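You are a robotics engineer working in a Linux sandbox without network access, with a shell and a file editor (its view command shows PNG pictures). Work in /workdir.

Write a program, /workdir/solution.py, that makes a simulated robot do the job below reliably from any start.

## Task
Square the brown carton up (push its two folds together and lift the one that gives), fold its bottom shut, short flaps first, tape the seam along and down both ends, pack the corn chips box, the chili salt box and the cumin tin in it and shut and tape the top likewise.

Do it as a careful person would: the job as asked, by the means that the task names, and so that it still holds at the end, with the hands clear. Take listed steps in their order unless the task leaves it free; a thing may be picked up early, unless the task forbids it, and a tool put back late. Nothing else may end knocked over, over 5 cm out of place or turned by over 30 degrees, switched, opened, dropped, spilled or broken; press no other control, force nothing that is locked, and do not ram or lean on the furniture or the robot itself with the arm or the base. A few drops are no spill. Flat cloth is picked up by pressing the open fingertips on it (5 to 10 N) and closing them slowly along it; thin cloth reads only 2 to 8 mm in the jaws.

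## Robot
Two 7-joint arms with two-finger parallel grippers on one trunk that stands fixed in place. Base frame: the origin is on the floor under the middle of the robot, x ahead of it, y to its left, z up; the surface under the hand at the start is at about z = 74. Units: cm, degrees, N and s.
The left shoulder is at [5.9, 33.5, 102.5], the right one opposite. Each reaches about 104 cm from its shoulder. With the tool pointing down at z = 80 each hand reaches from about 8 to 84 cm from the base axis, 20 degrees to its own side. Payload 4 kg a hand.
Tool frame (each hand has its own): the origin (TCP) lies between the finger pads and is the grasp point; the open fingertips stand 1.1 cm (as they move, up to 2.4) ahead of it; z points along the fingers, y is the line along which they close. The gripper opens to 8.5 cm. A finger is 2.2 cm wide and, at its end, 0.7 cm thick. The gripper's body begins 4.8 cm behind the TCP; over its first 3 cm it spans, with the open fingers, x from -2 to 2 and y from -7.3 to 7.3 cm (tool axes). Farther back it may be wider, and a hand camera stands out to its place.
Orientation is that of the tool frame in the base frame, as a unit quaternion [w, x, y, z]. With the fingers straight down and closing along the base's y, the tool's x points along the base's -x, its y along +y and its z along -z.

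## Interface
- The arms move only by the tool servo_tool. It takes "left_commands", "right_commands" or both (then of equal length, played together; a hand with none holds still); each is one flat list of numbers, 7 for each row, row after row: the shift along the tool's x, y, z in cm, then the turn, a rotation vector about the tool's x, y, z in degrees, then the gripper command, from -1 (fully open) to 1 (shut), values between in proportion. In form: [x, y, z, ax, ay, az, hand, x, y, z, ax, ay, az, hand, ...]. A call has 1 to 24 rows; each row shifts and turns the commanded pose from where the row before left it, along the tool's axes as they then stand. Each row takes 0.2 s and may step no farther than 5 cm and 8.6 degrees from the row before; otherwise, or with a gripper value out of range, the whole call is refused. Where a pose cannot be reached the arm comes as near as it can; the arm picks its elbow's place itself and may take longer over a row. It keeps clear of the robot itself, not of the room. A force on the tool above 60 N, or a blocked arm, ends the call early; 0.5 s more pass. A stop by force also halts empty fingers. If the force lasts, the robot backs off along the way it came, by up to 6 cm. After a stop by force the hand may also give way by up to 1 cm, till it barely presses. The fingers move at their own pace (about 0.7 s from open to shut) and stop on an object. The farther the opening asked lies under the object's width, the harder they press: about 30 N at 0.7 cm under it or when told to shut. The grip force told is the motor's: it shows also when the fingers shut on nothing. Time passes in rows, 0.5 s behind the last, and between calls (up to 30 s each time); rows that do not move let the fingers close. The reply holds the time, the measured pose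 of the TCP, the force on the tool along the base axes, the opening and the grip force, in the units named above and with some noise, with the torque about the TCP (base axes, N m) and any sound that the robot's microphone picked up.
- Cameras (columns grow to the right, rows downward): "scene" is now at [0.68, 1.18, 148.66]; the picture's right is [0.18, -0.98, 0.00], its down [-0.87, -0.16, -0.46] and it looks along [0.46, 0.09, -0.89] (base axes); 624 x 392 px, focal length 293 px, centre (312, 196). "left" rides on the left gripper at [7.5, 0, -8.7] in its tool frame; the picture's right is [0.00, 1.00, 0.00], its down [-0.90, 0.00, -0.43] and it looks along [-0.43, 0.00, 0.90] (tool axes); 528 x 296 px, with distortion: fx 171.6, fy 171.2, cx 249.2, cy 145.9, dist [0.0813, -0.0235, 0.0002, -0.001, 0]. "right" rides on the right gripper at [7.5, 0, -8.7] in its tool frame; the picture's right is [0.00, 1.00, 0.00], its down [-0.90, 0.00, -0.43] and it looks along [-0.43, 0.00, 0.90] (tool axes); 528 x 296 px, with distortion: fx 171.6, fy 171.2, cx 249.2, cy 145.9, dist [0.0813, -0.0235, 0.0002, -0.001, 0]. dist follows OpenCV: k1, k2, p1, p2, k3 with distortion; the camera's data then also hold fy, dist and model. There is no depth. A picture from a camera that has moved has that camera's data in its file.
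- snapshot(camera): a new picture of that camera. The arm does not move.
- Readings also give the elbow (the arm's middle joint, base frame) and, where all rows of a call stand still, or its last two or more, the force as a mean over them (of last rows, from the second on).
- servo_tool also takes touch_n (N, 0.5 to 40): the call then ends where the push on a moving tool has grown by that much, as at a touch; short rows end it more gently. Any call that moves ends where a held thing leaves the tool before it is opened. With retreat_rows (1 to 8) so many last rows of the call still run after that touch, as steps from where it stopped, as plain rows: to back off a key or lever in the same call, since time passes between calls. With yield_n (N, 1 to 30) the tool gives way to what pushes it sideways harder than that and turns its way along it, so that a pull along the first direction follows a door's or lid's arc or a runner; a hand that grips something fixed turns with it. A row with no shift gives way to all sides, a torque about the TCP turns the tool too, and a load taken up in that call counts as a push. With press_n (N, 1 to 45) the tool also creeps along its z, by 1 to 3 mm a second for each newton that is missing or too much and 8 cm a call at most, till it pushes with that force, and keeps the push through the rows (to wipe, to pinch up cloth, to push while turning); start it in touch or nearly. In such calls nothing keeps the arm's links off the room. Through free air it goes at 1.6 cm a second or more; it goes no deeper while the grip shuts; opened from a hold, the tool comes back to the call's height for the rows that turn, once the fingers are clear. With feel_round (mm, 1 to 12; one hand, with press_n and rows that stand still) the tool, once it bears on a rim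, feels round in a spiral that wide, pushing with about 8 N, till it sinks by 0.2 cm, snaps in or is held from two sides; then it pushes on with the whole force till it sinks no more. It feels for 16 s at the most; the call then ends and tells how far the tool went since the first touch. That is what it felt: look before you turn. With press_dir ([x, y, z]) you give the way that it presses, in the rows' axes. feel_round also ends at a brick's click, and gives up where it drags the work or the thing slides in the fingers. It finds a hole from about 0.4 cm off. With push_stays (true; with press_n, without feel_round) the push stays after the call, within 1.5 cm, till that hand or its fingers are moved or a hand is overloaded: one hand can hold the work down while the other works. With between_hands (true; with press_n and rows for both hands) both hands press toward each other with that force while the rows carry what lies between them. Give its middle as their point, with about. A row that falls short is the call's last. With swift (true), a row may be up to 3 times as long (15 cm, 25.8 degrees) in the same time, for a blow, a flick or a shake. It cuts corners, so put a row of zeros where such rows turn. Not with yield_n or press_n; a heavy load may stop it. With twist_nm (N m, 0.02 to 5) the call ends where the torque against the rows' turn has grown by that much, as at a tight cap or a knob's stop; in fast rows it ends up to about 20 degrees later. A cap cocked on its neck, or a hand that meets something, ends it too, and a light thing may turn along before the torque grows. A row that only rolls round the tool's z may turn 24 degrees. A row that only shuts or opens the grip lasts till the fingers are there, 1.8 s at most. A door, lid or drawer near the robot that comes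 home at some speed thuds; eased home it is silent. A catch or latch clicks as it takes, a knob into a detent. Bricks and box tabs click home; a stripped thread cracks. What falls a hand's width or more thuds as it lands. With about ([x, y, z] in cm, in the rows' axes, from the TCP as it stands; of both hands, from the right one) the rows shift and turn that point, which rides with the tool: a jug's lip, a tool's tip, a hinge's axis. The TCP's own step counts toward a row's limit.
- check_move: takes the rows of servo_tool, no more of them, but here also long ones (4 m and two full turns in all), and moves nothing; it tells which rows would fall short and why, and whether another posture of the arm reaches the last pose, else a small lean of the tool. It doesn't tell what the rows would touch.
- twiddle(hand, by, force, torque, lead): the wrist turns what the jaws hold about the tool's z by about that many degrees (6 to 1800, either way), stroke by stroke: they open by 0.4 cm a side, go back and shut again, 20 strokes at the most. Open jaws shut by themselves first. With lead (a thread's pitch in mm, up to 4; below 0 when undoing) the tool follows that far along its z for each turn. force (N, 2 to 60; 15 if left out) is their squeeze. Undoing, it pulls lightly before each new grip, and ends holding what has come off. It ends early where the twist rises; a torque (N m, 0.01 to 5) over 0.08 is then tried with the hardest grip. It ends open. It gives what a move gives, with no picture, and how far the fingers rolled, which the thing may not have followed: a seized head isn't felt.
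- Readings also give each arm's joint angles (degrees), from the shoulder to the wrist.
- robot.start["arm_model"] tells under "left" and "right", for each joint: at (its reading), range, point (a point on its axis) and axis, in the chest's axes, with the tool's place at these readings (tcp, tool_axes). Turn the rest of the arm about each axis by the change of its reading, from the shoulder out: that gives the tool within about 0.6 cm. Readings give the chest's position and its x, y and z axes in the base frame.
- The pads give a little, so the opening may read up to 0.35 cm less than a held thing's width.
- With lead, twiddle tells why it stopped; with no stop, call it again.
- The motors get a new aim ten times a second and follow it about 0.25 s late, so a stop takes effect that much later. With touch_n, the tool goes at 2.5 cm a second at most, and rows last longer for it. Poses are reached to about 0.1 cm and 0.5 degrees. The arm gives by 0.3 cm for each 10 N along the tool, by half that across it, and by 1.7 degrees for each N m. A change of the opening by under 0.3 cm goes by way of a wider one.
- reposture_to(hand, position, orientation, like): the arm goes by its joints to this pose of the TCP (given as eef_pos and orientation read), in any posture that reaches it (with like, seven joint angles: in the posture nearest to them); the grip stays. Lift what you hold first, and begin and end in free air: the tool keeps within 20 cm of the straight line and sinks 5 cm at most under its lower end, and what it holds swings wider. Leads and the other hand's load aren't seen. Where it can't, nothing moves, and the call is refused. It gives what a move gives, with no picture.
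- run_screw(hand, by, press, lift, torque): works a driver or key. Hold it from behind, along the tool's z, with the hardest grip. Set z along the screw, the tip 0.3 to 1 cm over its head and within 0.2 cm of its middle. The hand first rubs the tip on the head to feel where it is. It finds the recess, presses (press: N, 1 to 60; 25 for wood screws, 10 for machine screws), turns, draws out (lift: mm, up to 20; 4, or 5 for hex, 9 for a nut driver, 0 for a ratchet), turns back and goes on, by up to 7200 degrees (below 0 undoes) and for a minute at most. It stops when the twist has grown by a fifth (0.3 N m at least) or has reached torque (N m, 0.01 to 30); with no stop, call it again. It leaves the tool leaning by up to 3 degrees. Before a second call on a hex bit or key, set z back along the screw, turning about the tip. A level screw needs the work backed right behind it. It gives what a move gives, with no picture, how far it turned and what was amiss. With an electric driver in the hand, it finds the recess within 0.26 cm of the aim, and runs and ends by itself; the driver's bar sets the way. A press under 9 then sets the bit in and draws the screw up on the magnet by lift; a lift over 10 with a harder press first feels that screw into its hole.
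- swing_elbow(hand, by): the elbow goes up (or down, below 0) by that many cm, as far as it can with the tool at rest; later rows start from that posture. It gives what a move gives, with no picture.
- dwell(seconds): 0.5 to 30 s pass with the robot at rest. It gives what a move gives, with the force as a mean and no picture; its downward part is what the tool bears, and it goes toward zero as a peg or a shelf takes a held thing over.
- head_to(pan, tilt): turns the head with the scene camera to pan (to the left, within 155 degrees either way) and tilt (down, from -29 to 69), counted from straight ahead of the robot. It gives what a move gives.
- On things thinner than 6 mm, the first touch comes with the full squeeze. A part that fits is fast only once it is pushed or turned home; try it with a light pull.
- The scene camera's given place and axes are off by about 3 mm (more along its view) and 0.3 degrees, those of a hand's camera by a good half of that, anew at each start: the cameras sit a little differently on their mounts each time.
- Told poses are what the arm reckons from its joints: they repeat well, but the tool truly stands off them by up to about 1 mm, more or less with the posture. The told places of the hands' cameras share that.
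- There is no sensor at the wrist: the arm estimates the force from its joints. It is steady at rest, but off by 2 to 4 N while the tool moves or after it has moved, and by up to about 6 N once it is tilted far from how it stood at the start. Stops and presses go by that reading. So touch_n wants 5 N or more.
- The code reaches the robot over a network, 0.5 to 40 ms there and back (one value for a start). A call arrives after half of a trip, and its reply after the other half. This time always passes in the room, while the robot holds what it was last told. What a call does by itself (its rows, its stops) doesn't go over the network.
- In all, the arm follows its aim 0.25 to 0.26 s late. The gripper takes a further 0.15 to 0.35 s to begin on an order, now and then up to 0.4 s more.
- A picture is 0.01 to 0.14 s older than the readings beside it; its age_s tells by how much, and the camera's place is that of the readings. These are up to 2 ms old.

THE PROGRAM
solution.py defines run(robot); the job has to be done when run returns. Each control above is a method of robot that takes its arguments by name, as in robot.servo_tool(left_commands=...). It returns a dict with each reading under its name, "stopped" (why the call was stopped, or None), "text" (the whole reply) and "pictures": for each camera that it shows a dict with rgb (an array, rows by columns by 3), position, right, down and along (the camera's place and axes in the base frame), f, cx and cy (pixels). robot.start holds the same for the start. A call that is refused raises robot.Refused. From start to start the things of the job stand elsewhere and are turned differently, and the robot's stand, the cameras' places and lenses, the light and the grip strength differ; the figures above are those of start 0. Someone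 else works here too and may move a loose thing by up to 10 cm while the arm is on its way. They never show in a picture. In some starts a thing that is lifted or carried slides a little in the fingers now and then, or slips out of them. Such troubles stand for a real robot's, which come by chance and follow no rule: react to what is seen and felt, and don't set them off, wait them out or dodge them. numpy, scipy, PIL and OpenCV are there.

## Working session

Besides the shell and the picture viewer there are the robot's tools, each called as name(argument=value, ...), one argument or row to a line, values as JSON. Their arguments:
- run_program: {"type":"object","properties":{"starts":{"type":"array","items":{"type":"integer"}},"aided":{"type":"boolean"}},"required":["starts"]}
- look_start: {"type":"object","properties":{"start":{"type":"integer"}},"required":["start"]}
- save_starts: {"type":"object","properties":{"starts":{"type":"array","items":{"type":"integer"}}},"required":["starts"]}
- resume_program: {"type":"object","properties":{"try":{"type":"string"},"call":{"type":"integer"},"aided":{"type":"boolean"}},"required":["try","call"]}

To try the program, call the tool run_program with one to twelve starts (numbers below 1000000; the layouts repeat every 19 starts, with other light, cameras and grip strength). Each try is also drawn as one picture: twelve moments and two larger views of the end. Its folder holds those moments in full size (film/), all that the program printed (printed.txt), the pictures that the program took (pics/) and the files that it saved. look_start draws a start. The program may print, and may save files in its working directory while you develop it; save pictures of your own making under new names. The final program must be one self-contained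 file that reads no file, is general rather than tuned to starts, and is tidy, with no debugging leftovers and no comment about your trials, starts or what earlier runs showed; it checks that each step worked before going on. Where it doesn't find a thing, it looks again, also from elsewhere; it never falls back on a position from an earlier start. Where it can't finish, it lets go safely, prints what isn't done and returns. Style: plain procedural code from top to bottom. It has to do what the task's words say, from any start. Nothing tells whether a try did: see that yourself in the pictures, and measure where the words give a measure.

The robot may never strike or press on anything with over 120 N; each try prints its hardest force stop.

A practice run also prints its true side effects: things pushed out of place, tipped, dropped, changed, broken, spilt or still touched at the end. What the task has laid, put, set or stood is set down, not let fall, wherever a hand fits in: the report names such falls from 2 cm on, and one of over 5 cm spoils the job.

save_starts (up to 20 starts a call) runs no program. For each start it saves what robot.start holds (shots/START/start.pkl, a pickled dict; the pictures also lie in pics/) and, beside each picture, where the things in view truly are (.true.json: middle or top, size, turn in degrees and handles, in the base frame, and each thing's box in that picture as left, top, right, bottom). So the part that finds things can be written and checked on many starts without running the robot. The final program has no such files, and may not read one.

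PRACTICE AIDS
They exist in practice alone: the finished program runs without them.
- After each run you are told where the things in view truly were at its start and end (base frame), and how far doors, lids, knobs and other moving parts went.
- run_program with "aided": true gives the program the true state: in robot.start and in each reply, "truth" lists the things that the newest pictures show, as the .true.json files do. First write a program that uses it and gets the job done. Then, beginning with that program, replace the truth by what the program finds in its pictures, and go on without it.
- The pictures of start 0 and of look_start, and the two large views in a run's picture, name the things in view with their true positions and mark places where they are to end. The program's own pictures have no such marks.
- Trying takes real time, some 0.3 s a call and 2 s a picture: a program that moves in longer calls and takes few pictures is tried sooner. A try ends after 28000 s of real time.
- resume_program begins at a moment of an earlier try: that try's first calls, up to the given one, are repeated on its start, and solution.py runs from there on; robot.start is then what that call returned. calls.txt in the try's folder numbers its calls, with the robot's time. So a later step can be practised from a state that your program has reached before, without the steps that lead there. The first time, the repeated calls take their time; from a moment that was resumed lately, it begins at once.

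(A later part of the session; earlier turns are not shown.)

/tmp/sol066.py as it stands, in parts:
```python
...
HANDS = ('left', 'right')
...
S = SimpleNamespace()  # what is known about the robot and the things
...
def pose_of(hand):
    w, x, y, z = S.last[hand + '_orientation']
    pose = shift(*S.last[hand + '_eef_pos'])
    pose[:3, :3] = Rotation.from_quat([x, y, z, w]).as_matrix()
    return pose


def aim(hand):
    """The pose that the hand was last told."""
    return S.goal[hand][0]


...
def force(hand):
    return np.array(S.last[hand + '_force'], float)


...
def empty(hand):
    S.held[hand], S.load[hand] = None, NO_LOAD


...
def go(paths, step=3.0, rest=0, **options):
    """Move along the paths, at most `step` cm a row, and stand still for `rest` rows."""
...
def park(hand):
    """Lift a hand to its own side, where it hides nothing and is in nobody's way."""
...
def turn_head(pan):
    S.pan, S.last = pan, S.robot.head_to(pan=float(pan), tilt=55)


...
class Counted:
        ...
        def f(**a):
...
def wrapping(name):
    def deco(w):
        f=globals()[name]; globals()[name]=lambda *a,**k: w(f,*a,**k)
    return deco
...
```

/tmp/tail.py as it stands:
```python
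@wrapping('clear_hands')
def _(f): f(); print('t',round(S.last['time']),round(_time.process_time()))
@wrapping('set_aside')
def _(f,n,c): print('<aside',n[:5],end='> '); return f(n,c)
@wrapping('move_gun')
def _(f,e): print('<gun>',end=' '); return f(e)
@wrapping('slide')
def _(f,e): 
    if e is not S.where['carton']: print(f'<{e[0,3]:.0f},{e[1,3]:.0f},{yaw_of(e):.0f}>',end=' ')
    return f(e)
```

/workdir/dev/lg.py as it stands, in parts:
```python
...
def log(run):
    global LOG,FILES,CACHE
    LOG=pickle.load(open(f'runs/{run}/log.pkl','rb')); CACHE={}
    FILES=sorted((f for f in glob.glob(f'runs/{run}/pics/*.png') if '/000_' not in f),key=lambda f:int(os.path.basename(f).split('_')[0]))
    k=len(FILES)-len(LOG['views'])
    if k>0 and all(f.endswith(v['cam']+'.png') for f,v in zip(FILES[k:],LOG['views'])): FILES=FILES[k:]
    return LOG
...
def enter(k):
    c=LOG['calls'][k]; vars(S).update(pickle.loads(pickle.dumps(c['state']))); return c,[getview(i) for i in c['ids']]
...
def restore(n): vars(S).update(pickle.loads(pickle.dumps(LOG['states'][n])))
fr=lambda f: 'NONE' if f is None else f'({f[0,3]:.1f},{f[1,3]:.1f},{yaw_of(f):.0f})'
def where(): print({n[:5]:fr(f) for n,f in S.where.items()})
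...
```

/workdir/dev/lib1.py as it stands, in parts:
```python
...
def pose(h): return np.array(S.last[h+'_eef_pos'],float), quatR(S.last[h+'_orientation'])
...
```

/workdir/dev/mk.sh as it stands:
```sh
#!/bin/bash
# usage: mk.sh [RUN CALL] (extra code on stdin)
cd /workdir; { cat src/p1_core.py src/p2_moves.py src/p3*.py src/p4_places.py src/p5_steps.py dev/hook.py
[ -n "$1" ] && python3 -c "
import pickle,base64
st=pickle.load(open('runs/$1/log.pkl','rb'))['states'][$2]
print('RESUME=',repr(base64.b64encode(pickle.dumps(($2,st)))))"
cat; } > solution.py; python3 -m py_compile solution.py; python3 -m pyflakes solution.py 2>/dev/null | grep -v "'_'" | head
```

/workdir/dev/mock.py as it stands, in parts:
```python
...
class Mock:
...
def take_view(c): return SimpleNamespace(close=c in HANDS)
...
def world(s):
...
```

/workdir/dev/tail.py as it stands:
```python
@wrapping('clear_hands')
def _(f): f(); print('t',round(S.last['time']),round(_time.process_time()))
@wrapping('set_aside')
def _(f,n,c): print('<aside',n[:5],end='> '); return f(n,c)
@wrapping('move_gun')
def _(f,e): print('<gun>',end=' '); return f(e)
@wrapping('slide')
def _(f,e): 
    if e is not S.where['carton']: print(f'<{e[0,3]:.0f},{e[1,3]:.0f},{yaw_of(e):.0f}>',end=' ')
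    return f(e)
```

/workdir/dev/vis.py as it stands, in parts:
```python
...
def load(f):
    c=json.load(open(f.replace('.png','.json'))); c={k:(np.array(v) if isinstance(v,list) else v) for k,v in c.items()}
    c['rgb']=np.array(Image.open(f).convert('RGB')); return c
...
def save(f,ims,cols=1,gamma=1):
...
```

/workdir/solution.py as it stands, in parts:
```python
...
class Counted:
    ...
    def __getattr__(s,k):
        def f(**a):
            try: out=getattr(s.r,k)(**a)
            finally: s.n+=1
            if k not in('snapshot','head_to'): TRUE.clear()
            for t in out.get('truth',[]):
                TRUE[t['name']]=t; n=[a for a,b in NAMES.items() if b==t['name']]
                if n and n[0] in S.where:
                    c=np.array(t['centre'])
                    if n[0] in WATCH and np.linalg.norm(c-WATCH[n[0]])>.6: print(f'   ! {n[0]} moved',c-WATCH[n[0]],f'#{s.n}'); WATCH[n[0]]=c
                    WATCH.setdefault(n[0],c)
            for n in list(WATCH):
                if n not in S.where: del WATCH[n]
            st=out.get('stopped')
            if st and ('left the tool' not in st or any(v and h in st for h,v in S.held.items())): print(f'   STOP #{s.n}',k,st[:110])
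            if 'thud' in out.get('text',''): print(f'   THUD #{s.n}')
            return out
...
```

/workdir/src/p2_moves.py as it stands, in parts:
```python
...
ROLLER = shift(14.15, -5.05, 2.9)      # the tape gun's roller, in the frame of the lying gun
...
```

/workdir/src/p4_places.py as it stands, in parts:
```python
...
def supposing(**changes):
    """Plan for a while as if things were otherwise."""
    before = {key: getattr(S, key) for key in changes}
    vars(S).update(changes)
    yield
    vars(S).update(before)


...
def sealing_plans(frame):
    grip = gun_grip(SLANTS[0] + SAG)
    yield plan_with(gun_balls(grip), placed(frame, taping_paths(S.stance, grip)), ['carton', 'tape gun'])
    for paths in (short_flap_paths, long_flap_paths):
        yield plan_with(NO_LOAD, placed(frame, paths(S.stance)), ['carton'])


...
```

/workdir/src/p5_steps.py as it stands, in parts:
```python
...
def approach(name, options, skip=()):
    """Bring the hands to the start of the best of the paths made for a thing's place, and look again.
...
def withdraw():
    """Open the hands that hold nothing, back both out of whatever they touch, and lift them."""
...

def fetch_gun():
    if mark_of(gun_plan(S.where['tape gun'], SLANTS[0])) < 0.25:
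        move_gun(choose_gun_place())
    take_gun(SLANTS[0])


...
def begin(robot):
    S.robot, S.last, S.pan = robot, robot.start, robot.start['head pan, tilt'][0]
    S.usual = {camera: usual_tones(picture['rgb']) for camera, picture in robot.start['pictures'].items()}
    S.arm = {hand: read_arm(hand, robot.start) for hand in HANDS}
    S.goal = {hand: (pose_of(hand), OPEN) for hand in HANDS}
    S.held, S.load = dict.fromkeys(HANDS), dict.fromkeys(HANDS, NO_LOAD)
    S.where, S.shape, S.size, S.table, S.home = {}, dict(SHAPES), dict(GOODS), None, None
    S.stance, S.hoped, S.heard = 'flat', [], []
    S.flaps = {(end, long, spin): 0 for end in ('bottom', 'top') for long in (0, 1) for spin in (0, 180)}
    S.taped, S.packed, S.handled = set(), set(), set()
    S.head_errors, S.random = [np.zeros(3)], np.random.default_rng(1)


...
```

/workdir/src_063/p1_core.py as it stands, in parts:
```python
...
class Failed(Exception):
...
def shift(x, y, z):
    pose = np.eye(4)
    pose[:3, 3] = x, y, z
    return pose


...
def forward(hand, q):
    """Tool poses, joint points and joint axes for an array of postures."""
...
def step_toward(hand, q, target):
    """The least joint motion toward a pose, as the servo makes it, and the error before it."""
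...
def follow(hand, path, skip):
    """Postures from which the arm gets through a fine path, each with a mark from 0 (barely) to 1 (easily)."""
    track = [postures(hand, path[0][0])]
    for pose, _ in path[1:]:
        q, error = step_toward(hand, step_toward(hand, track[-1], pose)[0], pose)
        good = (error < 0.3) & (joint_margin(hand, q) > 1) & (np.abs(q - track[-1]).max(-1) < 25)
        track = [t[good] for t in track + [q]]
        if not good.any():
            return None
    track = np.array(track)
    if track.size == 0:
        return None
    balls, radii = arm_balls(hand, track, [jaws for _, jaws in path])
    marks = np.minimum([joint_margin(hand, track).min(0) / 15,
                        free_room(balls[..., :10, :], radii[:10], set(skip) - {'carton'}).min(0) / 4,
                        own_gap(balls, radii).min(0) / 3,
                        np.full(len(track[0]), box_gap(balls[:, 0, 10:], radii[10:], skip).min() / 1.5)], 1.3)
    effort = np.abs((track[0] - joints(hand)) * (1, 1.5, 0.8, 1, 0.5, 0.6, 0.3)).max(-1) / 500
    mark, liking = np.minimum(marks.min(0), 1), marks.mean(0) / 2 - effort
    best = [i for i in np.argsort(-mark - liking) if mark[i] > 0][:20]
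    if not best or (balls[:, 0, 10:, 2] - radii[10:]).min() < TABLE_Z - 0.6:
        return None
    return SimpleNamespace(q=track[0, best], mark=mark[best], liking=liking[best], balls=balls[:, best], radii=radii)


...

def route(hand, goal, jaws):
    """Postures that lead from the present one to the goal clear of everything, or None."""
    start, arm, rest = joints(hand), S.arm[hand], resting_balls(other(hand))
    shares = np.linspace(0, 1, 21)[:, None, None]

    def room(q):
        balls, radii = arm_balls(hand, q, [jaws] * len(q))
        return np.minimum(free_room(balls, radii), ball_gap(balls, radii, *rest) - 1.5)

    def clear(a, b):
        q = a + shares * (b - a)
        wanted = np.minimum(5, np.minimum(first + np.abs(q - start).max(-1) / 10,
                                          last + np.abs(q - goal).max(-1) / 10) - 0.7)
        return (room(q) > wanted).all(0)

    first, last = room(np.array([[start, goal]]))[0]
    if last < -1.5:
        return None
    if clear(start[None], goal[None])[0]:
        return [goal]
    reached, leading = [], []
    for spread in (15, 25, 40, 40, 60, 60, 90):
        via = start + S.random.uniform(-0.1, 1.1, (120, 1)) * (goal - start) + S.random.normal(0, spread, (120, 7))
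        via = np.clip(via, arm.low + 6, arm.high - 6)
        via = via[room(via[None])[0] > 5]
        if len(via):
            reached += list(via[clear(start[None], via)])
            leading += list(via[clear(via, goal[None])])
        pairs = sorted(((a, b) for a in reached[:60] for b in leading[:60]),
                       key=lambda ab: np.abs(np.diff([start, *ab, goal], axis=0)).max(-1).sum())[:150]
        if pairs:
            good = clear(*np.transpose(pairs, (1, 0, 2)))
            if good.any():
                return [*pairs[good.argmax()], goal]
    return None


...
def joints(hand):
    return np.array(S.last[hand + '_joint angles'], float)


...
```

View /workdir/runs/067_start48/film.png

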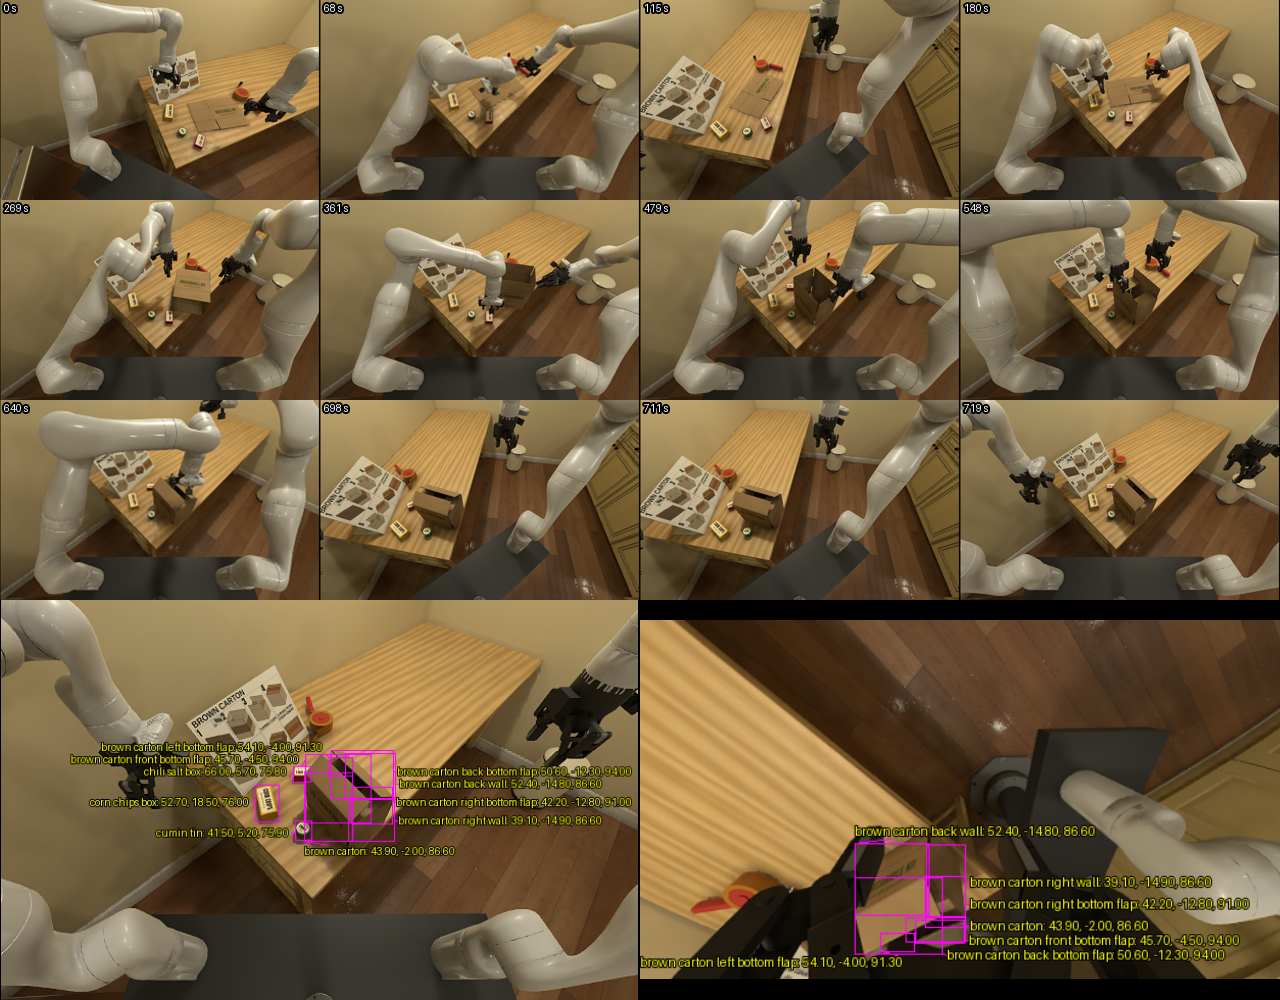

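```bash
cd /workdir; cat > /tmp/st.py <<'EOF'
exec(open('dev/lg.py').read())
log('067_start48')
for n in (274,-302,-318): restore(n); where()
print(fr(S.table)); restore(-302); print(pose_of('right'), pose_of('right')@np.linalg.inv(ROLLER@S.grip))
for c in LOG['calls'][29:42]: print(c['name'],c['n'],fr(c['r'].pose) if c['r'] else None,round(c['r'].quality,2) if c['r'] else '',fr(c['true']))
restore(-35); print(pose_of('left'),force('left'),force('right'))
log('067_start53')
for n in (10,-97,135): restore(n); where()
restore(-97); print(pose_of('left'),force('left'))
for c in LOG['calls'][6:18]: print(c['name'],c['n'],fr(c['r'].pose) if c['r'] else None,round(c['r'].quality,2) if c['r'] else '',fr(c['true']))
EOF
python3 /tmp/st.py; sed -n 72,99p runs/067_start53/calls.txt | tr '\n' ';'
```

```text
{'leafl': '(78.8,23.8,-34)', 'tape ': '(88.5,-30.2,32)', 'carto': '(48.1,-8.2,-144)', 'corn ': '(52.6,18.5,18)', 'cumin': '(41.5,5.3,0)', 'chili': '(66.0,6.0,90)'}
{'leafl': '(78.8,23.8,-34)', 'carto': '(48.1,-8.2,-144)', 'corn ': '(52.6,18.5,18)', 'cumin': '(41.5,5.3,0)', 'chili': '(66.0,6.0,90)'}
{'leafl': '(78.9,24.2,-33)', 'carto': '(48.4,-8.5,-144)', 'corn ': '(52.6,18.5,18)', 'cumin': '(41.6,5.2,0)', 'chili': '(65.8,5.7,93)', 'tape ': '(98.5,-0.1,-168)'}
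(20.4,2.1,-45)
[[  0.13  -0.99   0.1   71.07]
 [ -0.78  -0.04   0.62  -7.33]
 [ -0.61  -0.16  -0.78 113.15]
 [  0.     0.     0.     1.  ]] [[  0.17   0.98   0.02  73.72]
 [ -0.12   0.04  -0.99  -4.06]
 [ -0.98   0.17   0.12 107.49]
 [  0.     0.     0.     1.  ]]
tape gun 286 (88.9,-30.5,31) 0.52 (89.2,-30.7,34)
leaflet 318 (78.9,24.2,-33) 0.59 NONE
tape gun 318 (98.5,-0.1,-168) 0.37 NONE
carton 318 (48.4,-8.5,-144) 0.39 (48.1,-8.4,-144)
corn chips box 318 (52.6,18.5,18) 0.36 (52.7,18.5,-163)
chili salt box 318 (65.8,5.7,93) 0.38 (66.0,5.7,90)
cumin tin 318 (41.6,5.2,0) 0.38 (41.5,5.2,-131)
leaflet 324 (79.0,24.3,-33) 0.59 NONE
tape gun 324 (98.5,-0.2,-168) 0.37 NONE
carton 324 (48.4,-8.5,-144) 0.39 (48.1,-8.4,-144)
corn chips box 324 (52.6,18.6,18) 0.35 (52.7,18.5,-163)
chili salt box 324 (65.7,5.5,90) 0.38 (66.0,5.7,90)
cumin tin 324 (41.6,5.2,0) 0.36 (41.5,5.2,-131)
[[-0.51  0.76  0.41 56.72]
 [ 0.86  0.5   0.14 -6.83]
 [-0.1   0.42 -0.9  77.56]
 [ 0.    0.    0.    1.  ]] [-1.5 -2.9  5.2] [ 0.1  1.  -0.9]
{'leafl': '(79.5,-11.3,-84)', 'tape ': '(46.2,-47.3,4)', 'carto': '(38.1,-12.7,-83)', 'corn ': '(41.5,13.9,-57)', 'chili': '(38.6,3.6,1)', 'cumin': '(56.5,13.5,0)'}
{'leafl': '(79.5,-11.3,-84)', 'carto': '(38.9,-16.1,-89)', 'corn ': '(41.5,13.9,-57)', 'chili': '(32.9,1.7,4)', 'cumin': '(56.5,13.5,0)', 'tape ': '(54.1,-74.0,14)'}
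{'leafl': '(79.6,-11.3,-85)', 'carto': '(39.6,-29.1,-90)', 'corn ': '(41.1,13.5,-57)', 'chili': '(32.9,1.9,4)', 'cumin': '(56.2,13.2,0)', 'tape ': '(53.9,-73.9,14)'}
[[-0.01  1.    0.   39.52]
 [ 0.98  0.01 -0.21 -6.1 ]
 [-0.21  0.   -0.98 75.28]
 [ 0.    0.    0.    1.  ]] [-2.4 -1.7  1.9]
tape gun 18 (46.5,-47.5,4) 0.63 (46.2,-47.4,4)
tape gun 41 (54.1,-74.0,14) 0.57 (54.0,-74.0,15)
carton 59 (38.2,-12.9,-83) 0.45 (38.2,-12.9,-83)
carton 73 (38.9,-16.6,-89) 0.44 (39.0,-16.3,-89)
carton 86 (39.0,-16.1,-89) 0.61 (39.0,-16.3,-89)
chili salt box 86 (32.9,1.7,4) 0.42 (33.0,2.0,-175)
carton 91 (38.9,-16.1,-89) 0.64 (39.0,-16.3,-89)
leaflet 112 (79.6,-11.3,-85) 0.36 NONE
tape gun 112 (53.9,-73.9,14) 0.61 (54.0,-74.0,15)
carton 112 (39.7,-18.0,-90) 0.6 (39.8,-17.9,-90)
corn chips box 112 (41.1,13.5,-57) 0.3 (41.2,13.7,123)
chili salt box 112 (32.9,1.9,4) 0.37 (33.0,2.0,-175)
72 155.2 s snapshot;73 155.4 s snapshot;74 158.6 s reposture_to;75 160.6 s reposture_to;76 162.5 s reposture_to;77 164.4 s reposture_to;78 166.2 s reposture_to;79 168.1 s reposture_to;80 170.2 s servo_tool;81 172.2 s reposture_to;82 174.5 s reposture_to;83 176.6 s servo_tool;84 176.7 s snapshot;85 176.9 s snapshot;86 177.1 s snapshot;87 179.5 s reposture_to;88 180.3 s reposture_to;89 180.3 s snapshot;90 180.6 s snapshot;91 180.8 s snapshot;92 185.5 s servo_tool;93 187.2 s servo_tool;94 190.9 s servo_tool;95 194.3 s servo_tool;96 197.7 s servo_tool;97 199.2 s dwell;98 204.6 s servo_tool;99 209.3 s servo_tool;
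```

```bash
cd /workdir; cat > /tmp/st.py <<'EOF'
exec(open('dev/mock.py').read())
@wrapping('reposture')
def _(f,h,p,q):
    f(h,p,q)
    if S.held[h]=='tape gun':
        g=aim(h)@np.linalg.inv(ROLLER@S.grip); print('\n   gun at',g[:3,3]-(0,0,74),'up',g[:3,2],'nose',g[:3,0],end='')
@wrapping('take_up')
def _(f,c):
    f(c)
    if S.held['right']=='tape gun': print('\n   --')
for s in (5,12):
    WORLD=world(s); run(Mock(pickle.load(open(f'shots/{s%19}/start.pkl','rb'))))
EOF
dev/mk.sh < dev/tail.py; OMP_NUM_THREADS=1 python3 /tmp/st.py | cut -c1-120; cat > /tmp/s2.py <<'EOF'
exec(open('dev/lg.py').read())
for run in ('062_start3','066_start50','067_start48','062_start25','062_start29','067_start52'):
    log(run); n=[k for k in LOG['states'] if k<0]
    for k in n:
        restore(k); txt=open(f'runs/{run}/printed.txt').read()
        if f'FAIL #{-k} check_loads' in txt:
            c=[c for c in LOG['calls'] if c['n']>-k]; name='tape gun' if 'gun has slipped' in txt else 'chili salt box' if 'chili salt box has' in txt else 'cumin tin'
            h='right' if name=='tape gun' else 'left'; r=[x['r'] for x in c if x['name']==name and x['r']][0]
            g=pose_of(h)@np.linalg.inv(ROLLER@S.grip) if name=='tape gun' else pose_of(h)
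            print(run,name,'at',g[:3,3]-(0,0,74),'up',g[:3,2],'->',fr(r.pose),r.pose[2,3],r.form)
EOF
python3 /tmp/s2.py
```

```text
ftt#0 stcu#6 ttbu#28 ftsbf#47 <40,-15,-130> ftlbf#91 ttb#118 
   gun at [ 71.5 -42.4  28.5] up [-0.3 -0.4  0.9] nose [ 1.  -0.2  0.3]
   gun at [ 79.4 -33.9  42.1] up [-0.4 -0.8  0.5] nose [ 0.9 -0.2  0.4]
   gun at [ 80.8 -23.7  49.7] up [-0.1 -1.   0.3] nose [ 0.9 -0.   0.3]
   gun at [ 78.8 -13.9  49.4] up [ 0.2 -1.   0.1] nose [1.  0.2 0.2]
   gun at [67.4 -3.9 48. ] up [ 0.6 -0.8  0.1] nose [ 0.8  0.6 -0.1]
   gun at [55.5  0.5 44. ] up [ 0.8 -0.6  0.1] nose [ 0.6  0.7 -0.4]
   gun at [52.9  2.4 35.3] up [ 0.8 -0.6 -0. ] nose [ 0.4  0.5 -0.8]
   gun at [50.   1.4 29.8] up [ 0.8 -0.6 -0. ] nose [ 0.1  0.2 -1. ]
   --
[stuck -11.2 nudge 0.0] tttu#185 
   gun at [ 28.2 -37.   20. ] up [ 0.5 -0.8  0.3] nose [ 0.5 -0.  -0.9]
   gun at [ 35.  -40.7  20.9] up [ 0.5 -0.8  0.3] nose [ 0.8  0.3 -0.5]
   gun at [ 46.9 -55.8  14.5] up [ 0.2 -0.6  0.8] nose [ 1.   0.2 -0.2]
   gun at [ 54. -74.   9.] up [0. 0. 1.] nose [1.  0.3 0. ]
   --
<39,-21,-96> stf#252 <38,-15,-120> ptccb#297 ptcsb#322 ptct#340 ftstf#355 <40,-15,-130> ftltf#400 ttt#431 
   gun at [ 52.4 -81.9  11.4] up [ 0.1 -0.2  1. ] nose [ 1.  -0.1 -0.1]
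   gun at [ 68.7 -46.4  34.5] up [ 0.1 -0.2  1. ] nose [ 0.9  0.5 -0. ]
   gun at [ 59.  -18.6  52.1] up [ 0.3 -0.   1. ] nose [ 0.6  0.8 -0.1]
   gun at [ 59.6 -12.1  42.2] up [ 0.7 -0.3  0.7] nose [ 0.7  0.6 -0.4]
   gun at [56.7 -5.1 32. ] up [ 0.8 -0.5  0.3] nose [ 0.5  0.4 -0.8]
   gun at [50.   1.4 22.5] up [ 0.8 -0.6 -0. ] nose [ 0.1  0.2 -1. ]
   --
[stuck -11.2 nudge 0.0] pttgb#501 
   gun at [ 28.3 -38.2  20.7] up [ 0.8 -0.5  0.4] nose [ 0.6  0.2 -0.8]
   gun at [ 46.5 -49.   16.7] up [ 0.4 -0.3  0.8] nose [ 0.8 -0.1 -0.5]
   gun at [ 64.  -54.1  24.8] up [ 0.  -0.1  1. ] nose [ 1.  -0.2 -0. ]
   gun at [ 55.2 -48.6   9. ] up [-0.  0.  1.] nose [ 1. -0.  0.]
   --
cth#509 t 1110 21
The carton is packed and taped shut.
ftt#0 stcu#7 ttbu#26 <42,-18,-96> ftsbf#67 <40,-15,-130> ftlbf#108 ttb#136 
   gun at [ 52.7 -44.7  21.1] up [ 0.4 -0.3  0.9] nose [ 0.9 -0.1 -0.4]
   gun at [ 50.  -28.4  39.6] up [ 0.5 -0.5  0.6] nose [ 0.8  0.2 -0.6]
   gun at [ 58.6 -16.4  46.4] up [ 0.5 -0.8  0.3] nose [ 0.7  0.2 -0.7]
   gun at [66.2 -5.4 57.7] up [ 0.4 -0.9  0. ] nose [ 0.7  0.3 -0.7]
   gun at [50.   1.4 29.8] up [ 0.8 -0.6 -0. ] nose [ 0.1  0.2 -1. ]
   --
[stuck -11.2 nudge 0.0] tttu#203 
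   gun at [ 32.5 -51.9  21. ] up [ 0.5 -0.5  0.7] nose [ 0.7 -0.2 -0.7]
   gun at [ 44.8 -50.1  24.1] up [ 0.4 -0.4  0.8] nose [ 0.9  0.1 -0.4]
   gun at [ 55.6 -49.3  27.4] up [ 0.2 -0.4  0.9] nose [ 1.   0.3 -0. ]
   gun at [ 56.7 -62.1  19.3] up [ 0.  -0.2  1. ] nose [1.  0.3 0. ]
   gun at [ 54. -74.   9.] up [0. 0. 1.] nose [1.  0.3 0. ]
   --
<42,-18,-96> stf#271 <38,-15,-130> ptccb#312 ptcsb#338 ptct#356 ftstf#374 <40,-15,-130> ftltf#409 ttt#439 
   gun at [ 65.7 -83.2  17.3] up [-0.2  0.4  0.9] nose [0.9 0.4 0.1]
   gun at [ 75.1 -89.4  24.5] up [-0.4  0.7  0.5] nose [0.9 0.4 0.1]
   gun at [ 88.5 -54.9  55.1] up [-0.8  0.5 -0.2] nose [0.6 0.8 0. ]
   gun at [71.  -6.9 70.3] up [-0.6 -0.3 -0.7] nose [ 0.   0.9 -0.3]
   gun at [63.9  2.6 58.9] up [-0.2 -0.7 -0.7] nose [-0.   0.7 -0.7]
   gun at [56.   6.4 41.1] up [ 0.4 -0.8 -0.4] nose [ 0.   0.5 -0.9]
   gun at [50.   1.4 22.5] up [ 0.8 -0.6 -0. ] nose [ 0.1  0.2 -1. ]
   --
[stuck -11.2 nudge 0.0] pttgb#510 
   gun at [ 19.6 -30.   37.8] up [ 0.9 -0.4  0. ] nose [ 0.3  0.5 -0.8]
   gun at [ 29.3 -37.6  21.4] up [ 0.7 -0.5  0.5] nose [ 0.6  0.1 -0.8]
   gun at [ 40. -46.  16.] up [ 0.4 -0.3  0.9] nose [ 0.9 -0.1 -0.4]
   gun at [ 47.6 -44.6  21.1] up [-0.  -0.1  1. ] nose [1.  0.1 0. ]
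   gun at [ 51.  -48.2   9. ] up [-0. -0.  1.] nose [1.  0.2 0. ]
   --
cth#519 t 1124 40
The carton is packed and taped shut.
062_start3 tape gun at [ 69.86 -44.38  28.17] up [ 0.14 -0.46  0.88] -> (66.9,-52.6,31) 74.0 None
066_start50 tape gun at [ 51.22 -48.14   9.01] up [0.04 0.01 1.  ] -> (51.6,-51.6,6) 74.0 None
067_start48 tape gun at [73.72 -4.06 33.49] up [ 0.02 -0.99  0.12] -> (98.5,-0.1,-168) 74.0 None
062_start25 chili salt box at [40.39 11.56 14.18] up [ 0. -0. -1.] -> (40.8,11.6,64) 74.0 (8, 4.8, 3.6)
062_start29 chili salt box at [36.03 34.02 32.02] up [ 0.  0. -1.] -> (53.5,-2.4,21) 74.0 (8, 4.8, 3.6)
067_start52 cumin tin at [50.96  2.43 23.54] up [ 0. -0. -1.] -> (52.1,7.9,0) 74.0 (5.2, 5.2, 3.8)
```

```bash
cd /workdir; cp -r src src_067; cat > dev/gunroute.py <<'EOF'
exec(open('dev/mock.py').read())
import io,contextlib
TR=[]; OUT=[]
@wrapping('reposture')
def _(f,h,p,q):
    if S.held[h]=='tape gun' and not TR: TR.append(aim(h)@np.linalg.inv(ROLLER@S.grip))
    f(h,p,q)
    if S.held[h]=='tape gun': TR.append(aim(h)@np.linalg.inv(ROLLER@S.grip))
@wrapping('take_up')
def _(f,c):
    f(c)
    if TR:
        T=np.array(TR); OUT.append(f'z{T[:,2,3].max()-74:.0f} L{np.linalg.norm(np.diff(T[:,:3,3],axis=0),axis=1).sum():.0f} u{T[:,2,2].min():.1f} x{T[:,0,3].min():.0f}-{T[:,0,3].max():.0f}'); TR.clear()
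for s in sys.argv[1:]:
    s=int(s); WORLD=world(s); OUT.clear(); o=io.StringIO()
    with contextlib.redirect_stdout(o): run(Mock(pickle.load(open(f'shots/{s%19}/start.pkl','rb'))))
    print(s,'ok' if 'is packed' in o.getvalue() else 'FAILED',o.getvalue().count('FAIL'),o.getvalue().count('REACH'),round(S.last['time']),' | '.join(OUT),flush=True)
EOF
cp solution.py /tmp/old.py
python3 - <<'EOF'
p='src/p1_core.py'; s=open(p).read()
s=s.replace("np.abs((track[0] - joints(hand)) * (1, 1.5, 0.8, 1, 0.5, 0.6, 0.3))","np.abs((track[0] - S.liked.get(hand, joints(hand))) * (1, 1.5, 0.8, 1, 0.5, 0.6, 0.3))")
old=s[s.index("def route("):s.index("    start, arm, rest = joints")]
s=s.replace(old,'''def detours(hand, start, goal):
    """Batches of postures to pass by: first those straight above the direct way, then ever wilder ones."""
    above = []
    for share in np.linspace(0, 1, 7):
        q = (start + share * (goal - start))[None]
        pose = forward(hand, q)[0][0]
        for _ in range(8):
            pose = shift(0, 0, 4) @ pose
            q = step_toward(hand, step_toward(hand, q, pose)[0], pose)[0]
            above.append(q[0])
    yield np.array(above)
    for spread in (15, 25, 40, 40, 60, 60, 90):
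        yield start + S.random.uniform(-0.1, 1.1, (120, 1)) * (goal - start) + S.random.normal(0, spread, (120, 7))


'''+old)
s=s.replace('''    for spread in (15, 25, 40, 40, 60, 60, 90):
        via = start + S.random.uniform(-0.1, 1.1, (120, 1)) * (goal - start) + S.random.normal(0, spread, (120, 7))
        via = np.clip''','''    for via in detours(hand, start, goal):
        via = np.clip''')
old=s[s.index("        pairs = sorted(((a, b) for a in reached"):s.index("    return None\n\n\n# ---------------------------------------------------------------- moving")]
s=s.replace(old,'''        if reached and leading:
            ways = np.array([(start, a, b, goal) for a in reached[:60] for b in leading[:60]])
            heights = forward(hand, ways)[0][..., 2, 3]
            ways = ways[np.argsort(np.abs(np.diff(ways, axis=1)).max(-1).sum(-1) + heights.sum(-1))[:150]]
            good = clear(ways[:, 1], ways[:, 2])
            if good.any():
                return ways[good.argmax(), 1:]
''')
open(p,'w').write(s)
p='src/p5_steps.py'; s=open(p).read()
s=s.replace('''    fetch_gun()
    approach(''','''    with supposing(liked=next(sealing_plans(S.where['carton'])).starts[0]):
        fetch_gun()
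    approach(''')
s=s.replace("S.stance, S.hoped, S.heard = 'flat', [], []","S.stance, S.hoped, S.heard, S.liked = 'flat', [], [], {}")
open(p,'w').write(s)
p='src/p4_places.py'; s=open(p).read()
s=s.replace('''    yield
    vars(S).update(before)''','''    try:
        yield
    finally:
        vars(S).update(before)''')
open(p,'w').write(s)
EOF
dev/mk.sh < dev/tail.py; export OMP_NUM_THREADS=1; (SOL=/tmp/old.py python3 dev/gunroute.py 0 1 3 5 9 10 12 16 > /tmp/a.txt & python3 dev/gunroute.py 0 1 3 5 9 10 12 16 > /tmp/b.txt; wait); cat /tmp/a.txt; echo; cat /tmp/b.txt
```

```text
0 ok 0 0 1099 z73 L158 u-0.0 x47-77 | z29 L61 u-0.2 x22-54 | z49 L136 u-0.7 x50-83 | z22 L54 u-0.0 x24-47
1 ok 0 0 1165 z14 L22 u1.0 x54-55 | z57 L152 u-0.8 x50-89 | z42 L107 u-0.0 x24-70 | z46 L144 u-0.7 x50-90 | z22 L54 u-0.0 x24-55
3 ok 0 0 1147 z13 L25 u1.0 x46-53 | z41 L90 u-0.0 x50-60 | z35 L66 u-0.0 x24-54 | z46 L145 u-0.7 x50-90 | z30 L68 u-0.0 x23-47
5 ok 0 0 1110 z50 L108 u-0.0 x50-81 | z29 L61 u-0.0 x24-54 | z52 L126 u-0.0 x50-69 | z25 L70 u-0.0 x24-64
9 ok 0 0 1171 z13 L29 u0.9 x51-54 | z54 L111 u-0.0 x52-71 | z31 L62 u-0.0 x23-54 | z48 L146 u-0.7 x52-91 | z22 L56 u-0.0 x26-54 | z18 L50 u0.9 x51-59
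10 ok 0 0 1257 z61 L121 u-0.8 x62-105 | z51 L95 u-0.3 x25-86 | z67 L121 u-0.0 x53-86 | z22 L83 u-0.0 x29-89
12 ok 0 0 1124 z58 L100 u-0.0 x50-66 | z29 L81 u-0.0 x24-57 | z70 L187 u-0.7 x50-88 | z38 L74 u-0.0 x20-51
16 ok 0 0 1170 z54 L135 u-0.0 x47-76 | z35 L106 u-0.0 x26-54 | z51 L125 u-0.0 x50-75 | z22 L51 u-0.0 x24-47

0 ok 0 0 1127 z49 L82 u-0.0 x47-60 | z45 L88 u-0.0 x24-54 | z39 L99 u-0.0 x50-67 | z25 L40 u-0.0 x24-47
1 ok 0 0 1183 z14 L22 u1.0 x54-55 | z30 L98 u-0.0 x49-69 | z45 L86 u-0.0 x24-54 | z29 L89 u-0.0 x50-66 | z37 L59 u-0.0 x24-55
3 ok 0 0 1209 z17 L42 u0.8 x40-53 | z42 L96 u-0.0 x50-68 | z45 L88 u-0.0 x24-54 | z39 L99 u-0.0 x50-67 | z22 L40 u-0.0 x24-47
5 ok 0 0 1152 z64 L128 u-0.0 x50-70 | z45 L88 u-0.0 x24-54 | z46 L103 u-0.0 x50-69 | z22 L51 u-0.0 x23-55
9 ok 0 0 1201 z13 L29 u0.9 x51-54 | z39 L89 u-0.0 x52-67 | z45 L85 u-0.0 x26-54 | z39 L99 u-0.0 x52-68 | z38 L79 u-0.0 x26-54 | z13 L34 u0.8 x47-53
10 ok 0 0 1271 z30 L48 u-0.0 x62-89 | z61 L116 u-0.0 x29-86 | z38 L84 u-0.0 x53-86 | z38 L85 u-0.0 x29-89
12 ok 0 0 1152 z43 L70 u-0.0 x50-59 | z45 L88 u-0.0 x24-54 | z60 L154 u-0.0 x43-72 | z22 L42 u-0.0 x24-51
16 ok 0 0 1208 z45 L81 u-0.0 x47-64 | z45 L87 u-0.0 x26-55 | z52 L111 u-0.0 x50-64 | z39 L75 u-0.0 x24-53
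```

```bash
cd /workdir; python3 - <<'EOF'
p='src/p1_core.py'; s=open(p).read()
old=s[s.index("def detours("):s.index("def route(")]
s=s.replace(old,'''def detours(hand, start, goal):
    """Batches of postures to pass by: first those above the direct way or near it, then ever wilder ones."""
    def near(spread):
        return start + S.random.uniform(-0.1, 1.1, (120, 1)) * (goal - start) + S.random.normal(0, spread, (120, 7))

    above = []
    for share in np.linspace(0, 1, 7):
        q = (start + share * (goal - start))[None]
        pose = forward(hand, q)[0][0]
        for _ in range(7):
            pose = shift(0, 0, 4) @ pose
            q = step_toward(hand, step_toward(hand, q, pose)[0], pose)[0]
            above.append(q)
    yield np.vstack([*above, near(8), near(15)])
    yield from map(near, (25, 40, 40, 60, 60, 90))


''')
s=s.replace("reached[:60] for b in leading[:60]","reached[:100] for b in leading[:100]").replace("heights.sum(-1))[:150]]","2 * heights.sum(-1))[:200]]")
open(p,'w').write(s)
EOF
dev/mk.sh < dev/tail.py; export OMP_NUM_THREADS=1; time (python3 dev/gunroute.py 0 1 3 5  > /tmp/a.txt & python3 dev/gunroute.py 9 10 12 16 > /tmp/b.txt; wait); cat /tmp/a.txt /tmp/b.txt
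cat > /tmp/s2.py <<'EOF'
exec(open('dev/lg.py').read())
log('067_start48'); c,V=enter(31); ims=[]
for v in V[2:]:
    u=v.matrix@[98.5,0,77,1]; u=(u[:2]/u[2]).astype(int); ims.append(cv2.resize(v.rgb[max(0,u[1]-45):u[1]+45,u[0]-60:u[0]+60],(480,360),interpolation=cv2.INTER_CUBIC))
log('066_start46')
for k,c in enumerate(LOG['calls']):
    if c['state']['held']['right'] and c['name']=='carton':
        c,V=enter(k); ims+=[cv2.resize(v.rgb,(640,360),interpolation=cv2.INTER_CUBIC) for v in V if v.cam!='right']
        if len(ims)>4: break
ims=[cv2.resize(i,(640,400)) for i in ims]
save('view/a.png',ims,3)
EOF
python3 /tmp/s2.py
```

```text
0 ok 0 0 1117 z48 L96 u-0.0 x47-67 | z29 L84 u-0.0 x22-54 | z53 L117 u-0.0 x50-67 | z22 L48 u-0.0 x24-47
1 ok 0 0 1161 z14 L22 u1.0 x54-55 | z30 L92 u-0.0 x50-67 | z29 L61 u-0.0 x24-54 | z23 L92 u-0.0 x50-65 | z22 L70 u-0.0 x24-55
3 ok 0 0 1189 z14 L38 u0.9 x46-63 | z30 L111 u-0.0 x50-69 | z29 L68 u-0.0 x24-59 | z41 L114 u-0.0 x46-68 | z22 L42 u-0.0 x24-47
5 ok 0 0 1136 z43 L93 u-0.2 x44-65 | z29 L60 u-0.0 x24-54 | z44 L107 u-0.0 x50-68 | z22 L51 u-0.0 x23-55
9 ok 0 0 1193 z13 L29 u0.9 x51-54 | z39 L91 u-0.0 x52-65 | z29 L88 u-0.0 x21-62 | z39 L99 u-0.0 x47-63 | z22 L74 u-0.0 x26-65 | z13 L38 u0.9 x51-61
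10 ok 0 0 1255 z30 L48 u-0.0 x62-89 | z29 L75 u-0.3 x27-86 | z22 L71 u-0.0 x53-86 | z22 L101 u-0.0 x29-89
12 ok 0 0 1142 z43 L76 u-0.0 x45-59 | z31 L63 u-0.0 x24-55 | z48 L177 u-0.6 x49-80 | z22 L45 u-0.0 x24-52
16 ok 0 0 1190 z37 L78 u-0.0 x47-61 | z29 L67 u-0.0 x26-59 | z55 L187 u-0.0 x37-76 | z22 L58 u-0.0 x24-51
real	2m25.588s
user	3m51.349s
sys	0m5.024s
```

View /workdir/view/a.png

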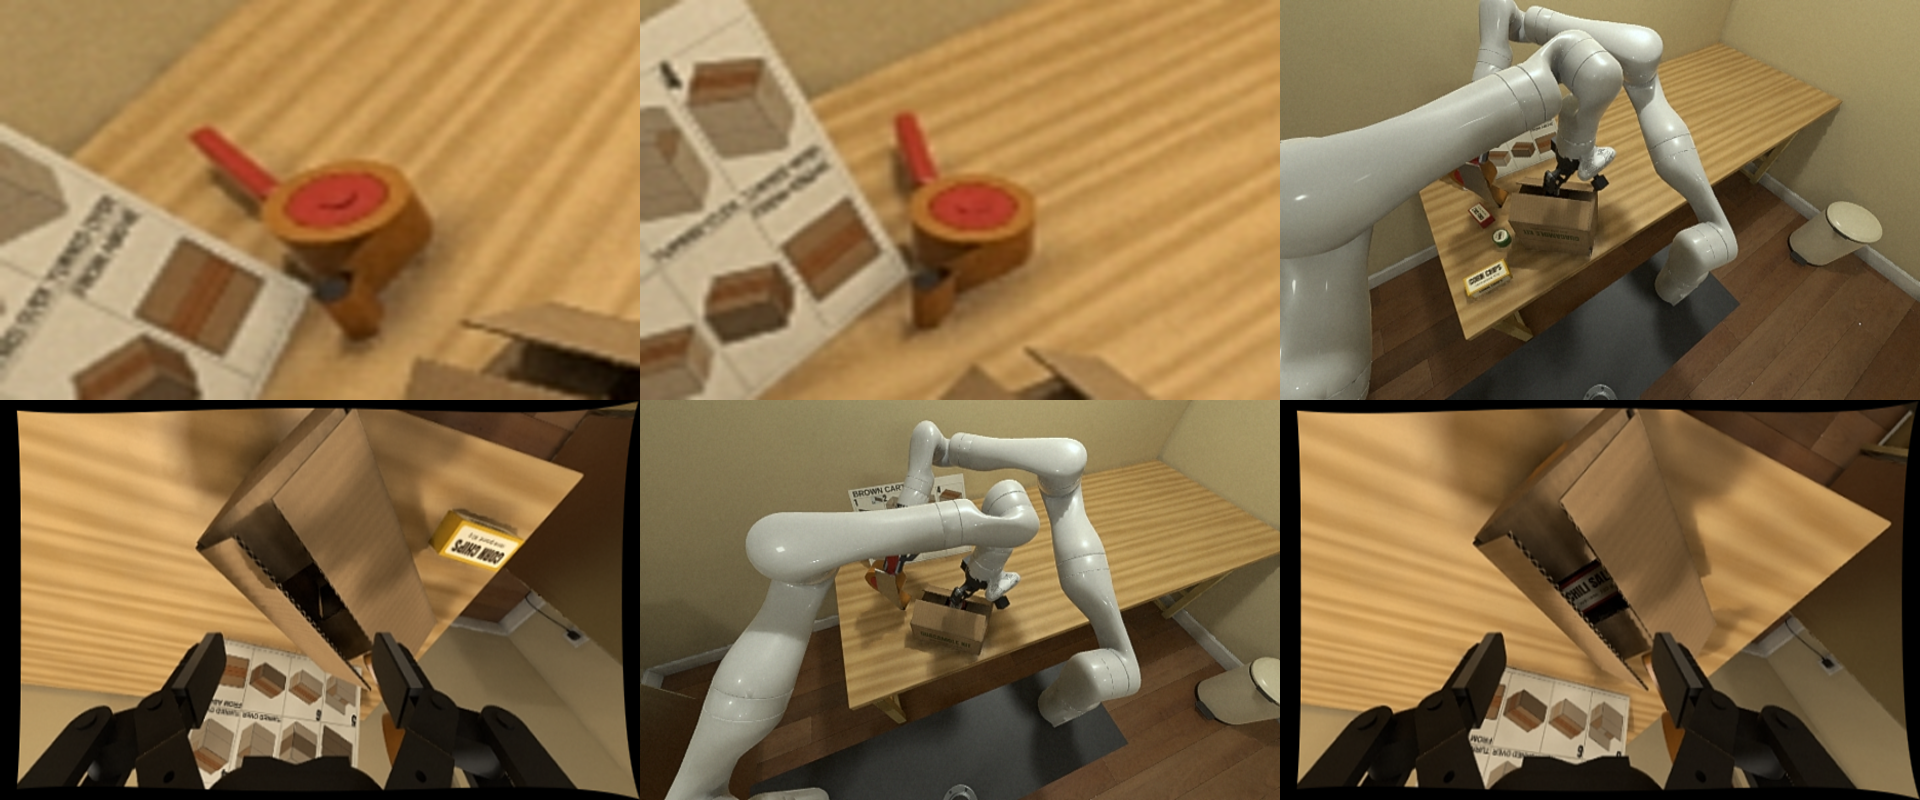

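```bash
cd /workdir; cat > dev/drop.py <<'EOF'
@wrapping('hold_lid')
def _(f,*a):
    go({'right':[(aim('right'),6)]},rest=8); raise SystemExit
@wrapping('play')
def _(f,rows,**o):
    if rows['right'][-1][1]==6 and S.held['right']: empty('right')
    return f(rows,**o)
@wrapping('attempt')
def _(f,what,step,*a):
    try: f(what,step,1)
    except SystemExit: pass
    withdraw(); [park(h) for h in HANDS]; turn_head(0); take_view('scene'); raise SystemExit
EOF
dev/mk.sh 066_start46 181 < dev/drop.py
```

```text
(no output)
```

resume_program(
  try="066_start46",
  call=181,
)

```text
start 46: the program crashed; ended at 383 s after 0 calls; force stops 0; side effects: none; picture: runs/068_start46/film.png
truly, at the start (base frame, cm): brown carton middle [42.1, -14.5, 74.2], turned -97.0 degrees; corn chips box middle [37.6, 10.8, 76.0], turned -92.0 degrees; brown carton inside top [37.7, -14.0, 81.8], turned -97.0 degrees; chili salt box middle [60.5, 5.3, 75.8], turned 12.0 degrees; cumin tin middle [48.0, 2.6, 75.9], turned 152.0 degrees; brown carton back top flap middle [49.1, -30.5, 75.1], turned to 0.0 degrees (shut 90.0, open 0.0); brown carton back wall middle [40.3, -29.4, 75.1], turned to 178.0 degrees (shut 90.0, open 0.0); red tape gun middle [58.7, -51.3, 76.9], turned 3.0 degrees; brown carton front top flap middle [50.9, -15.6, 74.2], turned to 0.0 degrees (shut 90.0, open 0.0); brown carton back bottom flap middle [31.5, -28.4, 75.1], turned to 0.0 degrees (shut 90.0, open 0.0); brown carton left top flap middle [51.0, -12.1, 74.8], turned to 0.0 degrees (shut 90.0, open 0.0); brown carton left wall middle [42.5, -11.1, 74.8], turned to 2.0 degrees (shut 90.0, open 0.0); brown carton front bottom flap middle [33.3, -13.5, 74.2], turned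 to 0.0 degrees (shut 90.0, open 0.0); brown carton left bottom flap middle [34.1, -10.0, 74.8], turned to 0.0 degrees (shut 90.0, open 0.0); carton leaflet middle [83.8, -14.6, 87.3], turned -95.0 degrees
truly, at the end (base frame, cm): brown carton middle [34.7, -10.2, 86.6], turned -132.0 degrees; corn chips box middle [37.6, 10.8, 76.0], turned -92.0 degrees; brown carton inside top [40.4, -15.4, 91.1], turned -132.0 degrees; chili salt box middle [60.5, 5.3, 75.8], turned 12.0 degrees; cumin tin middle [48.0, 2.6, 75.9], turned 152.0 degrees; brown carton back bottom flap middle [43.9, -18.4, 94.0], turned to 53.3 degrees (shut 90.0, open 0.0); brown carton front bottom flap middle [36.9, -12.3, 94.0], turned to 53.3 degrees (shut 90.0, open 0.0); brown carton right bottom flap middle [35.5, -20.8, 91.2], turned to 91.4 degrees (shut 90.0, open 0.0); brown carton left bottom flap middle [45.4, -9.9, 91.0], turned to 94.6 degrees (shut 90.0, open 0.0); brown carton back wall middle [46.2, -20.4, 86.6], turned to 89.6 degrees (shut 90.0, open 0.0); brown carton right wall middle [32.9, -23.6, 86.6], turned to 90.4 degrees (shut 90.0, open 0.0); brown carton left wall middle [47.9, -7.0, 86.6], turned to 90.4 degrees (shut 90.0, open 0.0); brown carton back top flap middle [46.1, -20.3, 77.8], turned to 1.3 degrees (shut 90.0, open 0.0); brown carton front top flap middle [34.7, -10.3, 77.8], turned to 1.1 degrees (shut 90.0, open 0.0); brown carton right top flap middle [32.9, -23.6, 78.2], turned to 0.0 degrees (shut 90.0, open 0.0); brown carton left top flap middle [47.9, -7.0, 78.2], turned to -0.0 degrees (shut 90.0, open 0.0)
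truly, parts that move: brown carton back top flap turns from 90 (shut) to 0 (open) degrees: 0 at the start, 0 to 1.5 on the way, 1.3 at the end; brown carton back wall turns from 90 (shut) to 0 (open) degrees: 178 at the start, 46.9 to 178 on the way, 89.6 at the end; brown carton front top flap turns from 90 (shut) to 0 (open) degrees: 0 at the start, 0 to 1.1 on the way, 1.1 at the end; brown carton back bottom flap turns from 90 (shut) to 0 (open) degrees: 0 at the start, 0 to 90.5 on the way, 53.3 at the end; brown carton left top flap turns from 90 (shut) to 0 (open) degrees: 0 at the start, 0 to 0 on the way, -0 at the end; brown carton left wall turns from 90 (shut) to 0 (open) degrees: 2 at the start, 2 to 133.1 on the way, 90.4 at the end; brown carton front bottom flap turns from 90 (shut) to 0 (open) degrees: 0 at the start, 0 to 90.4 on the way, 53.3 at the end; brown carton left bottom flap turns from 90 (shut) to 0 (open) degrees: 0 at the start, 0 to 155.8 on the way, 94.6 at the end
ttb#181 Traceback (most recent call last):
  File "<frozen runpy>", line 203, in _run_module_as_main
  File "<frozen runpy>", line 88, in _run_code
  File "solution.py", line 1968, in run
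    while steps and attempt(*steps[0]):
                    ~~~~~~~^^^^^^^^^^^
  File "solution.py", line 2016, in <lambda>
    f=globals()[name]; globals()[name]=lambda *a,**k: w(f,*a,**k)
                                                      ~^^^^^^^^^^
  File "solution.py", line 2080, in _
    try: f(what,step,1)
         ~^^^^^^^^^^^^^
  File "solution.py", line 2016, in <lambda>
    f=globals()[name]; globals()[name]=lambda *a,**k: w(f,*a,**k)
                                                      ~^^^^^^^^^^
  File "solution.py", line 2055, in _
    try: return f(what,logged,*a)
                ~^^^^^^^^^^^^^^^^
  File "solution.py", line 1947, in attempt
    step()
    ~~~~^^
  File "solution.py", line 2051, in logged
    try: step()
         ~~~~^^
  File "solution.py", line 1894, in tape
    stand_for_sealing(0.1)
    ~~~~~~~~~~~~~~~~~^^^^^
  File "solution.py", line 1778, in stand_for_sealing
    if min(map(mark_of, sealing_plans(S.where['carton']))) < enough:
       ~~~^^^^^^^^^^^^^^^^^^^^^^^^^^^^^^^^^^^^^^^^^^^^^^^^
  File "solution.py", line 1398, in sealing_plans
    yield plan_with(gun_balls(grip), placed(frame, taping_paths(S.stance, grip)), ['carton', 'tape gun'])
          ~~~~~~~~~^^^^^^^^^^^^^^^^^^^^^^^^^^^^^^^^^^^^^^^^^^^^^^^^^^^^^^^^^^^^^^^^^^^^^^^^^^^^^^^^^^^^^^
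  File "solution.py", line 1298, in plan_with
    return plan(paths, skip)
  File "solution.py", line 280, in plan
    found.append(follow(hand, path, skip))
                 ~~~~~~^^^^^^^^^^^^^^^^^^
  File "solution.py", line 268, in follow
    effort = np.abs((track[0] - S.liked.get(hand, joints(hand))) * (1, 1.5, 0.8, 1, 0.5, 0.6, 0.3)).max(-1) / 500
                                ^^^^^^^
AttributeError: 'types.SimpleNamespace' object has no attribute 'liked'
```

```bash
cd /workdir; dev/mk.sh 066_start46 735 < dev/drop.py
```

```text
(no output)
```

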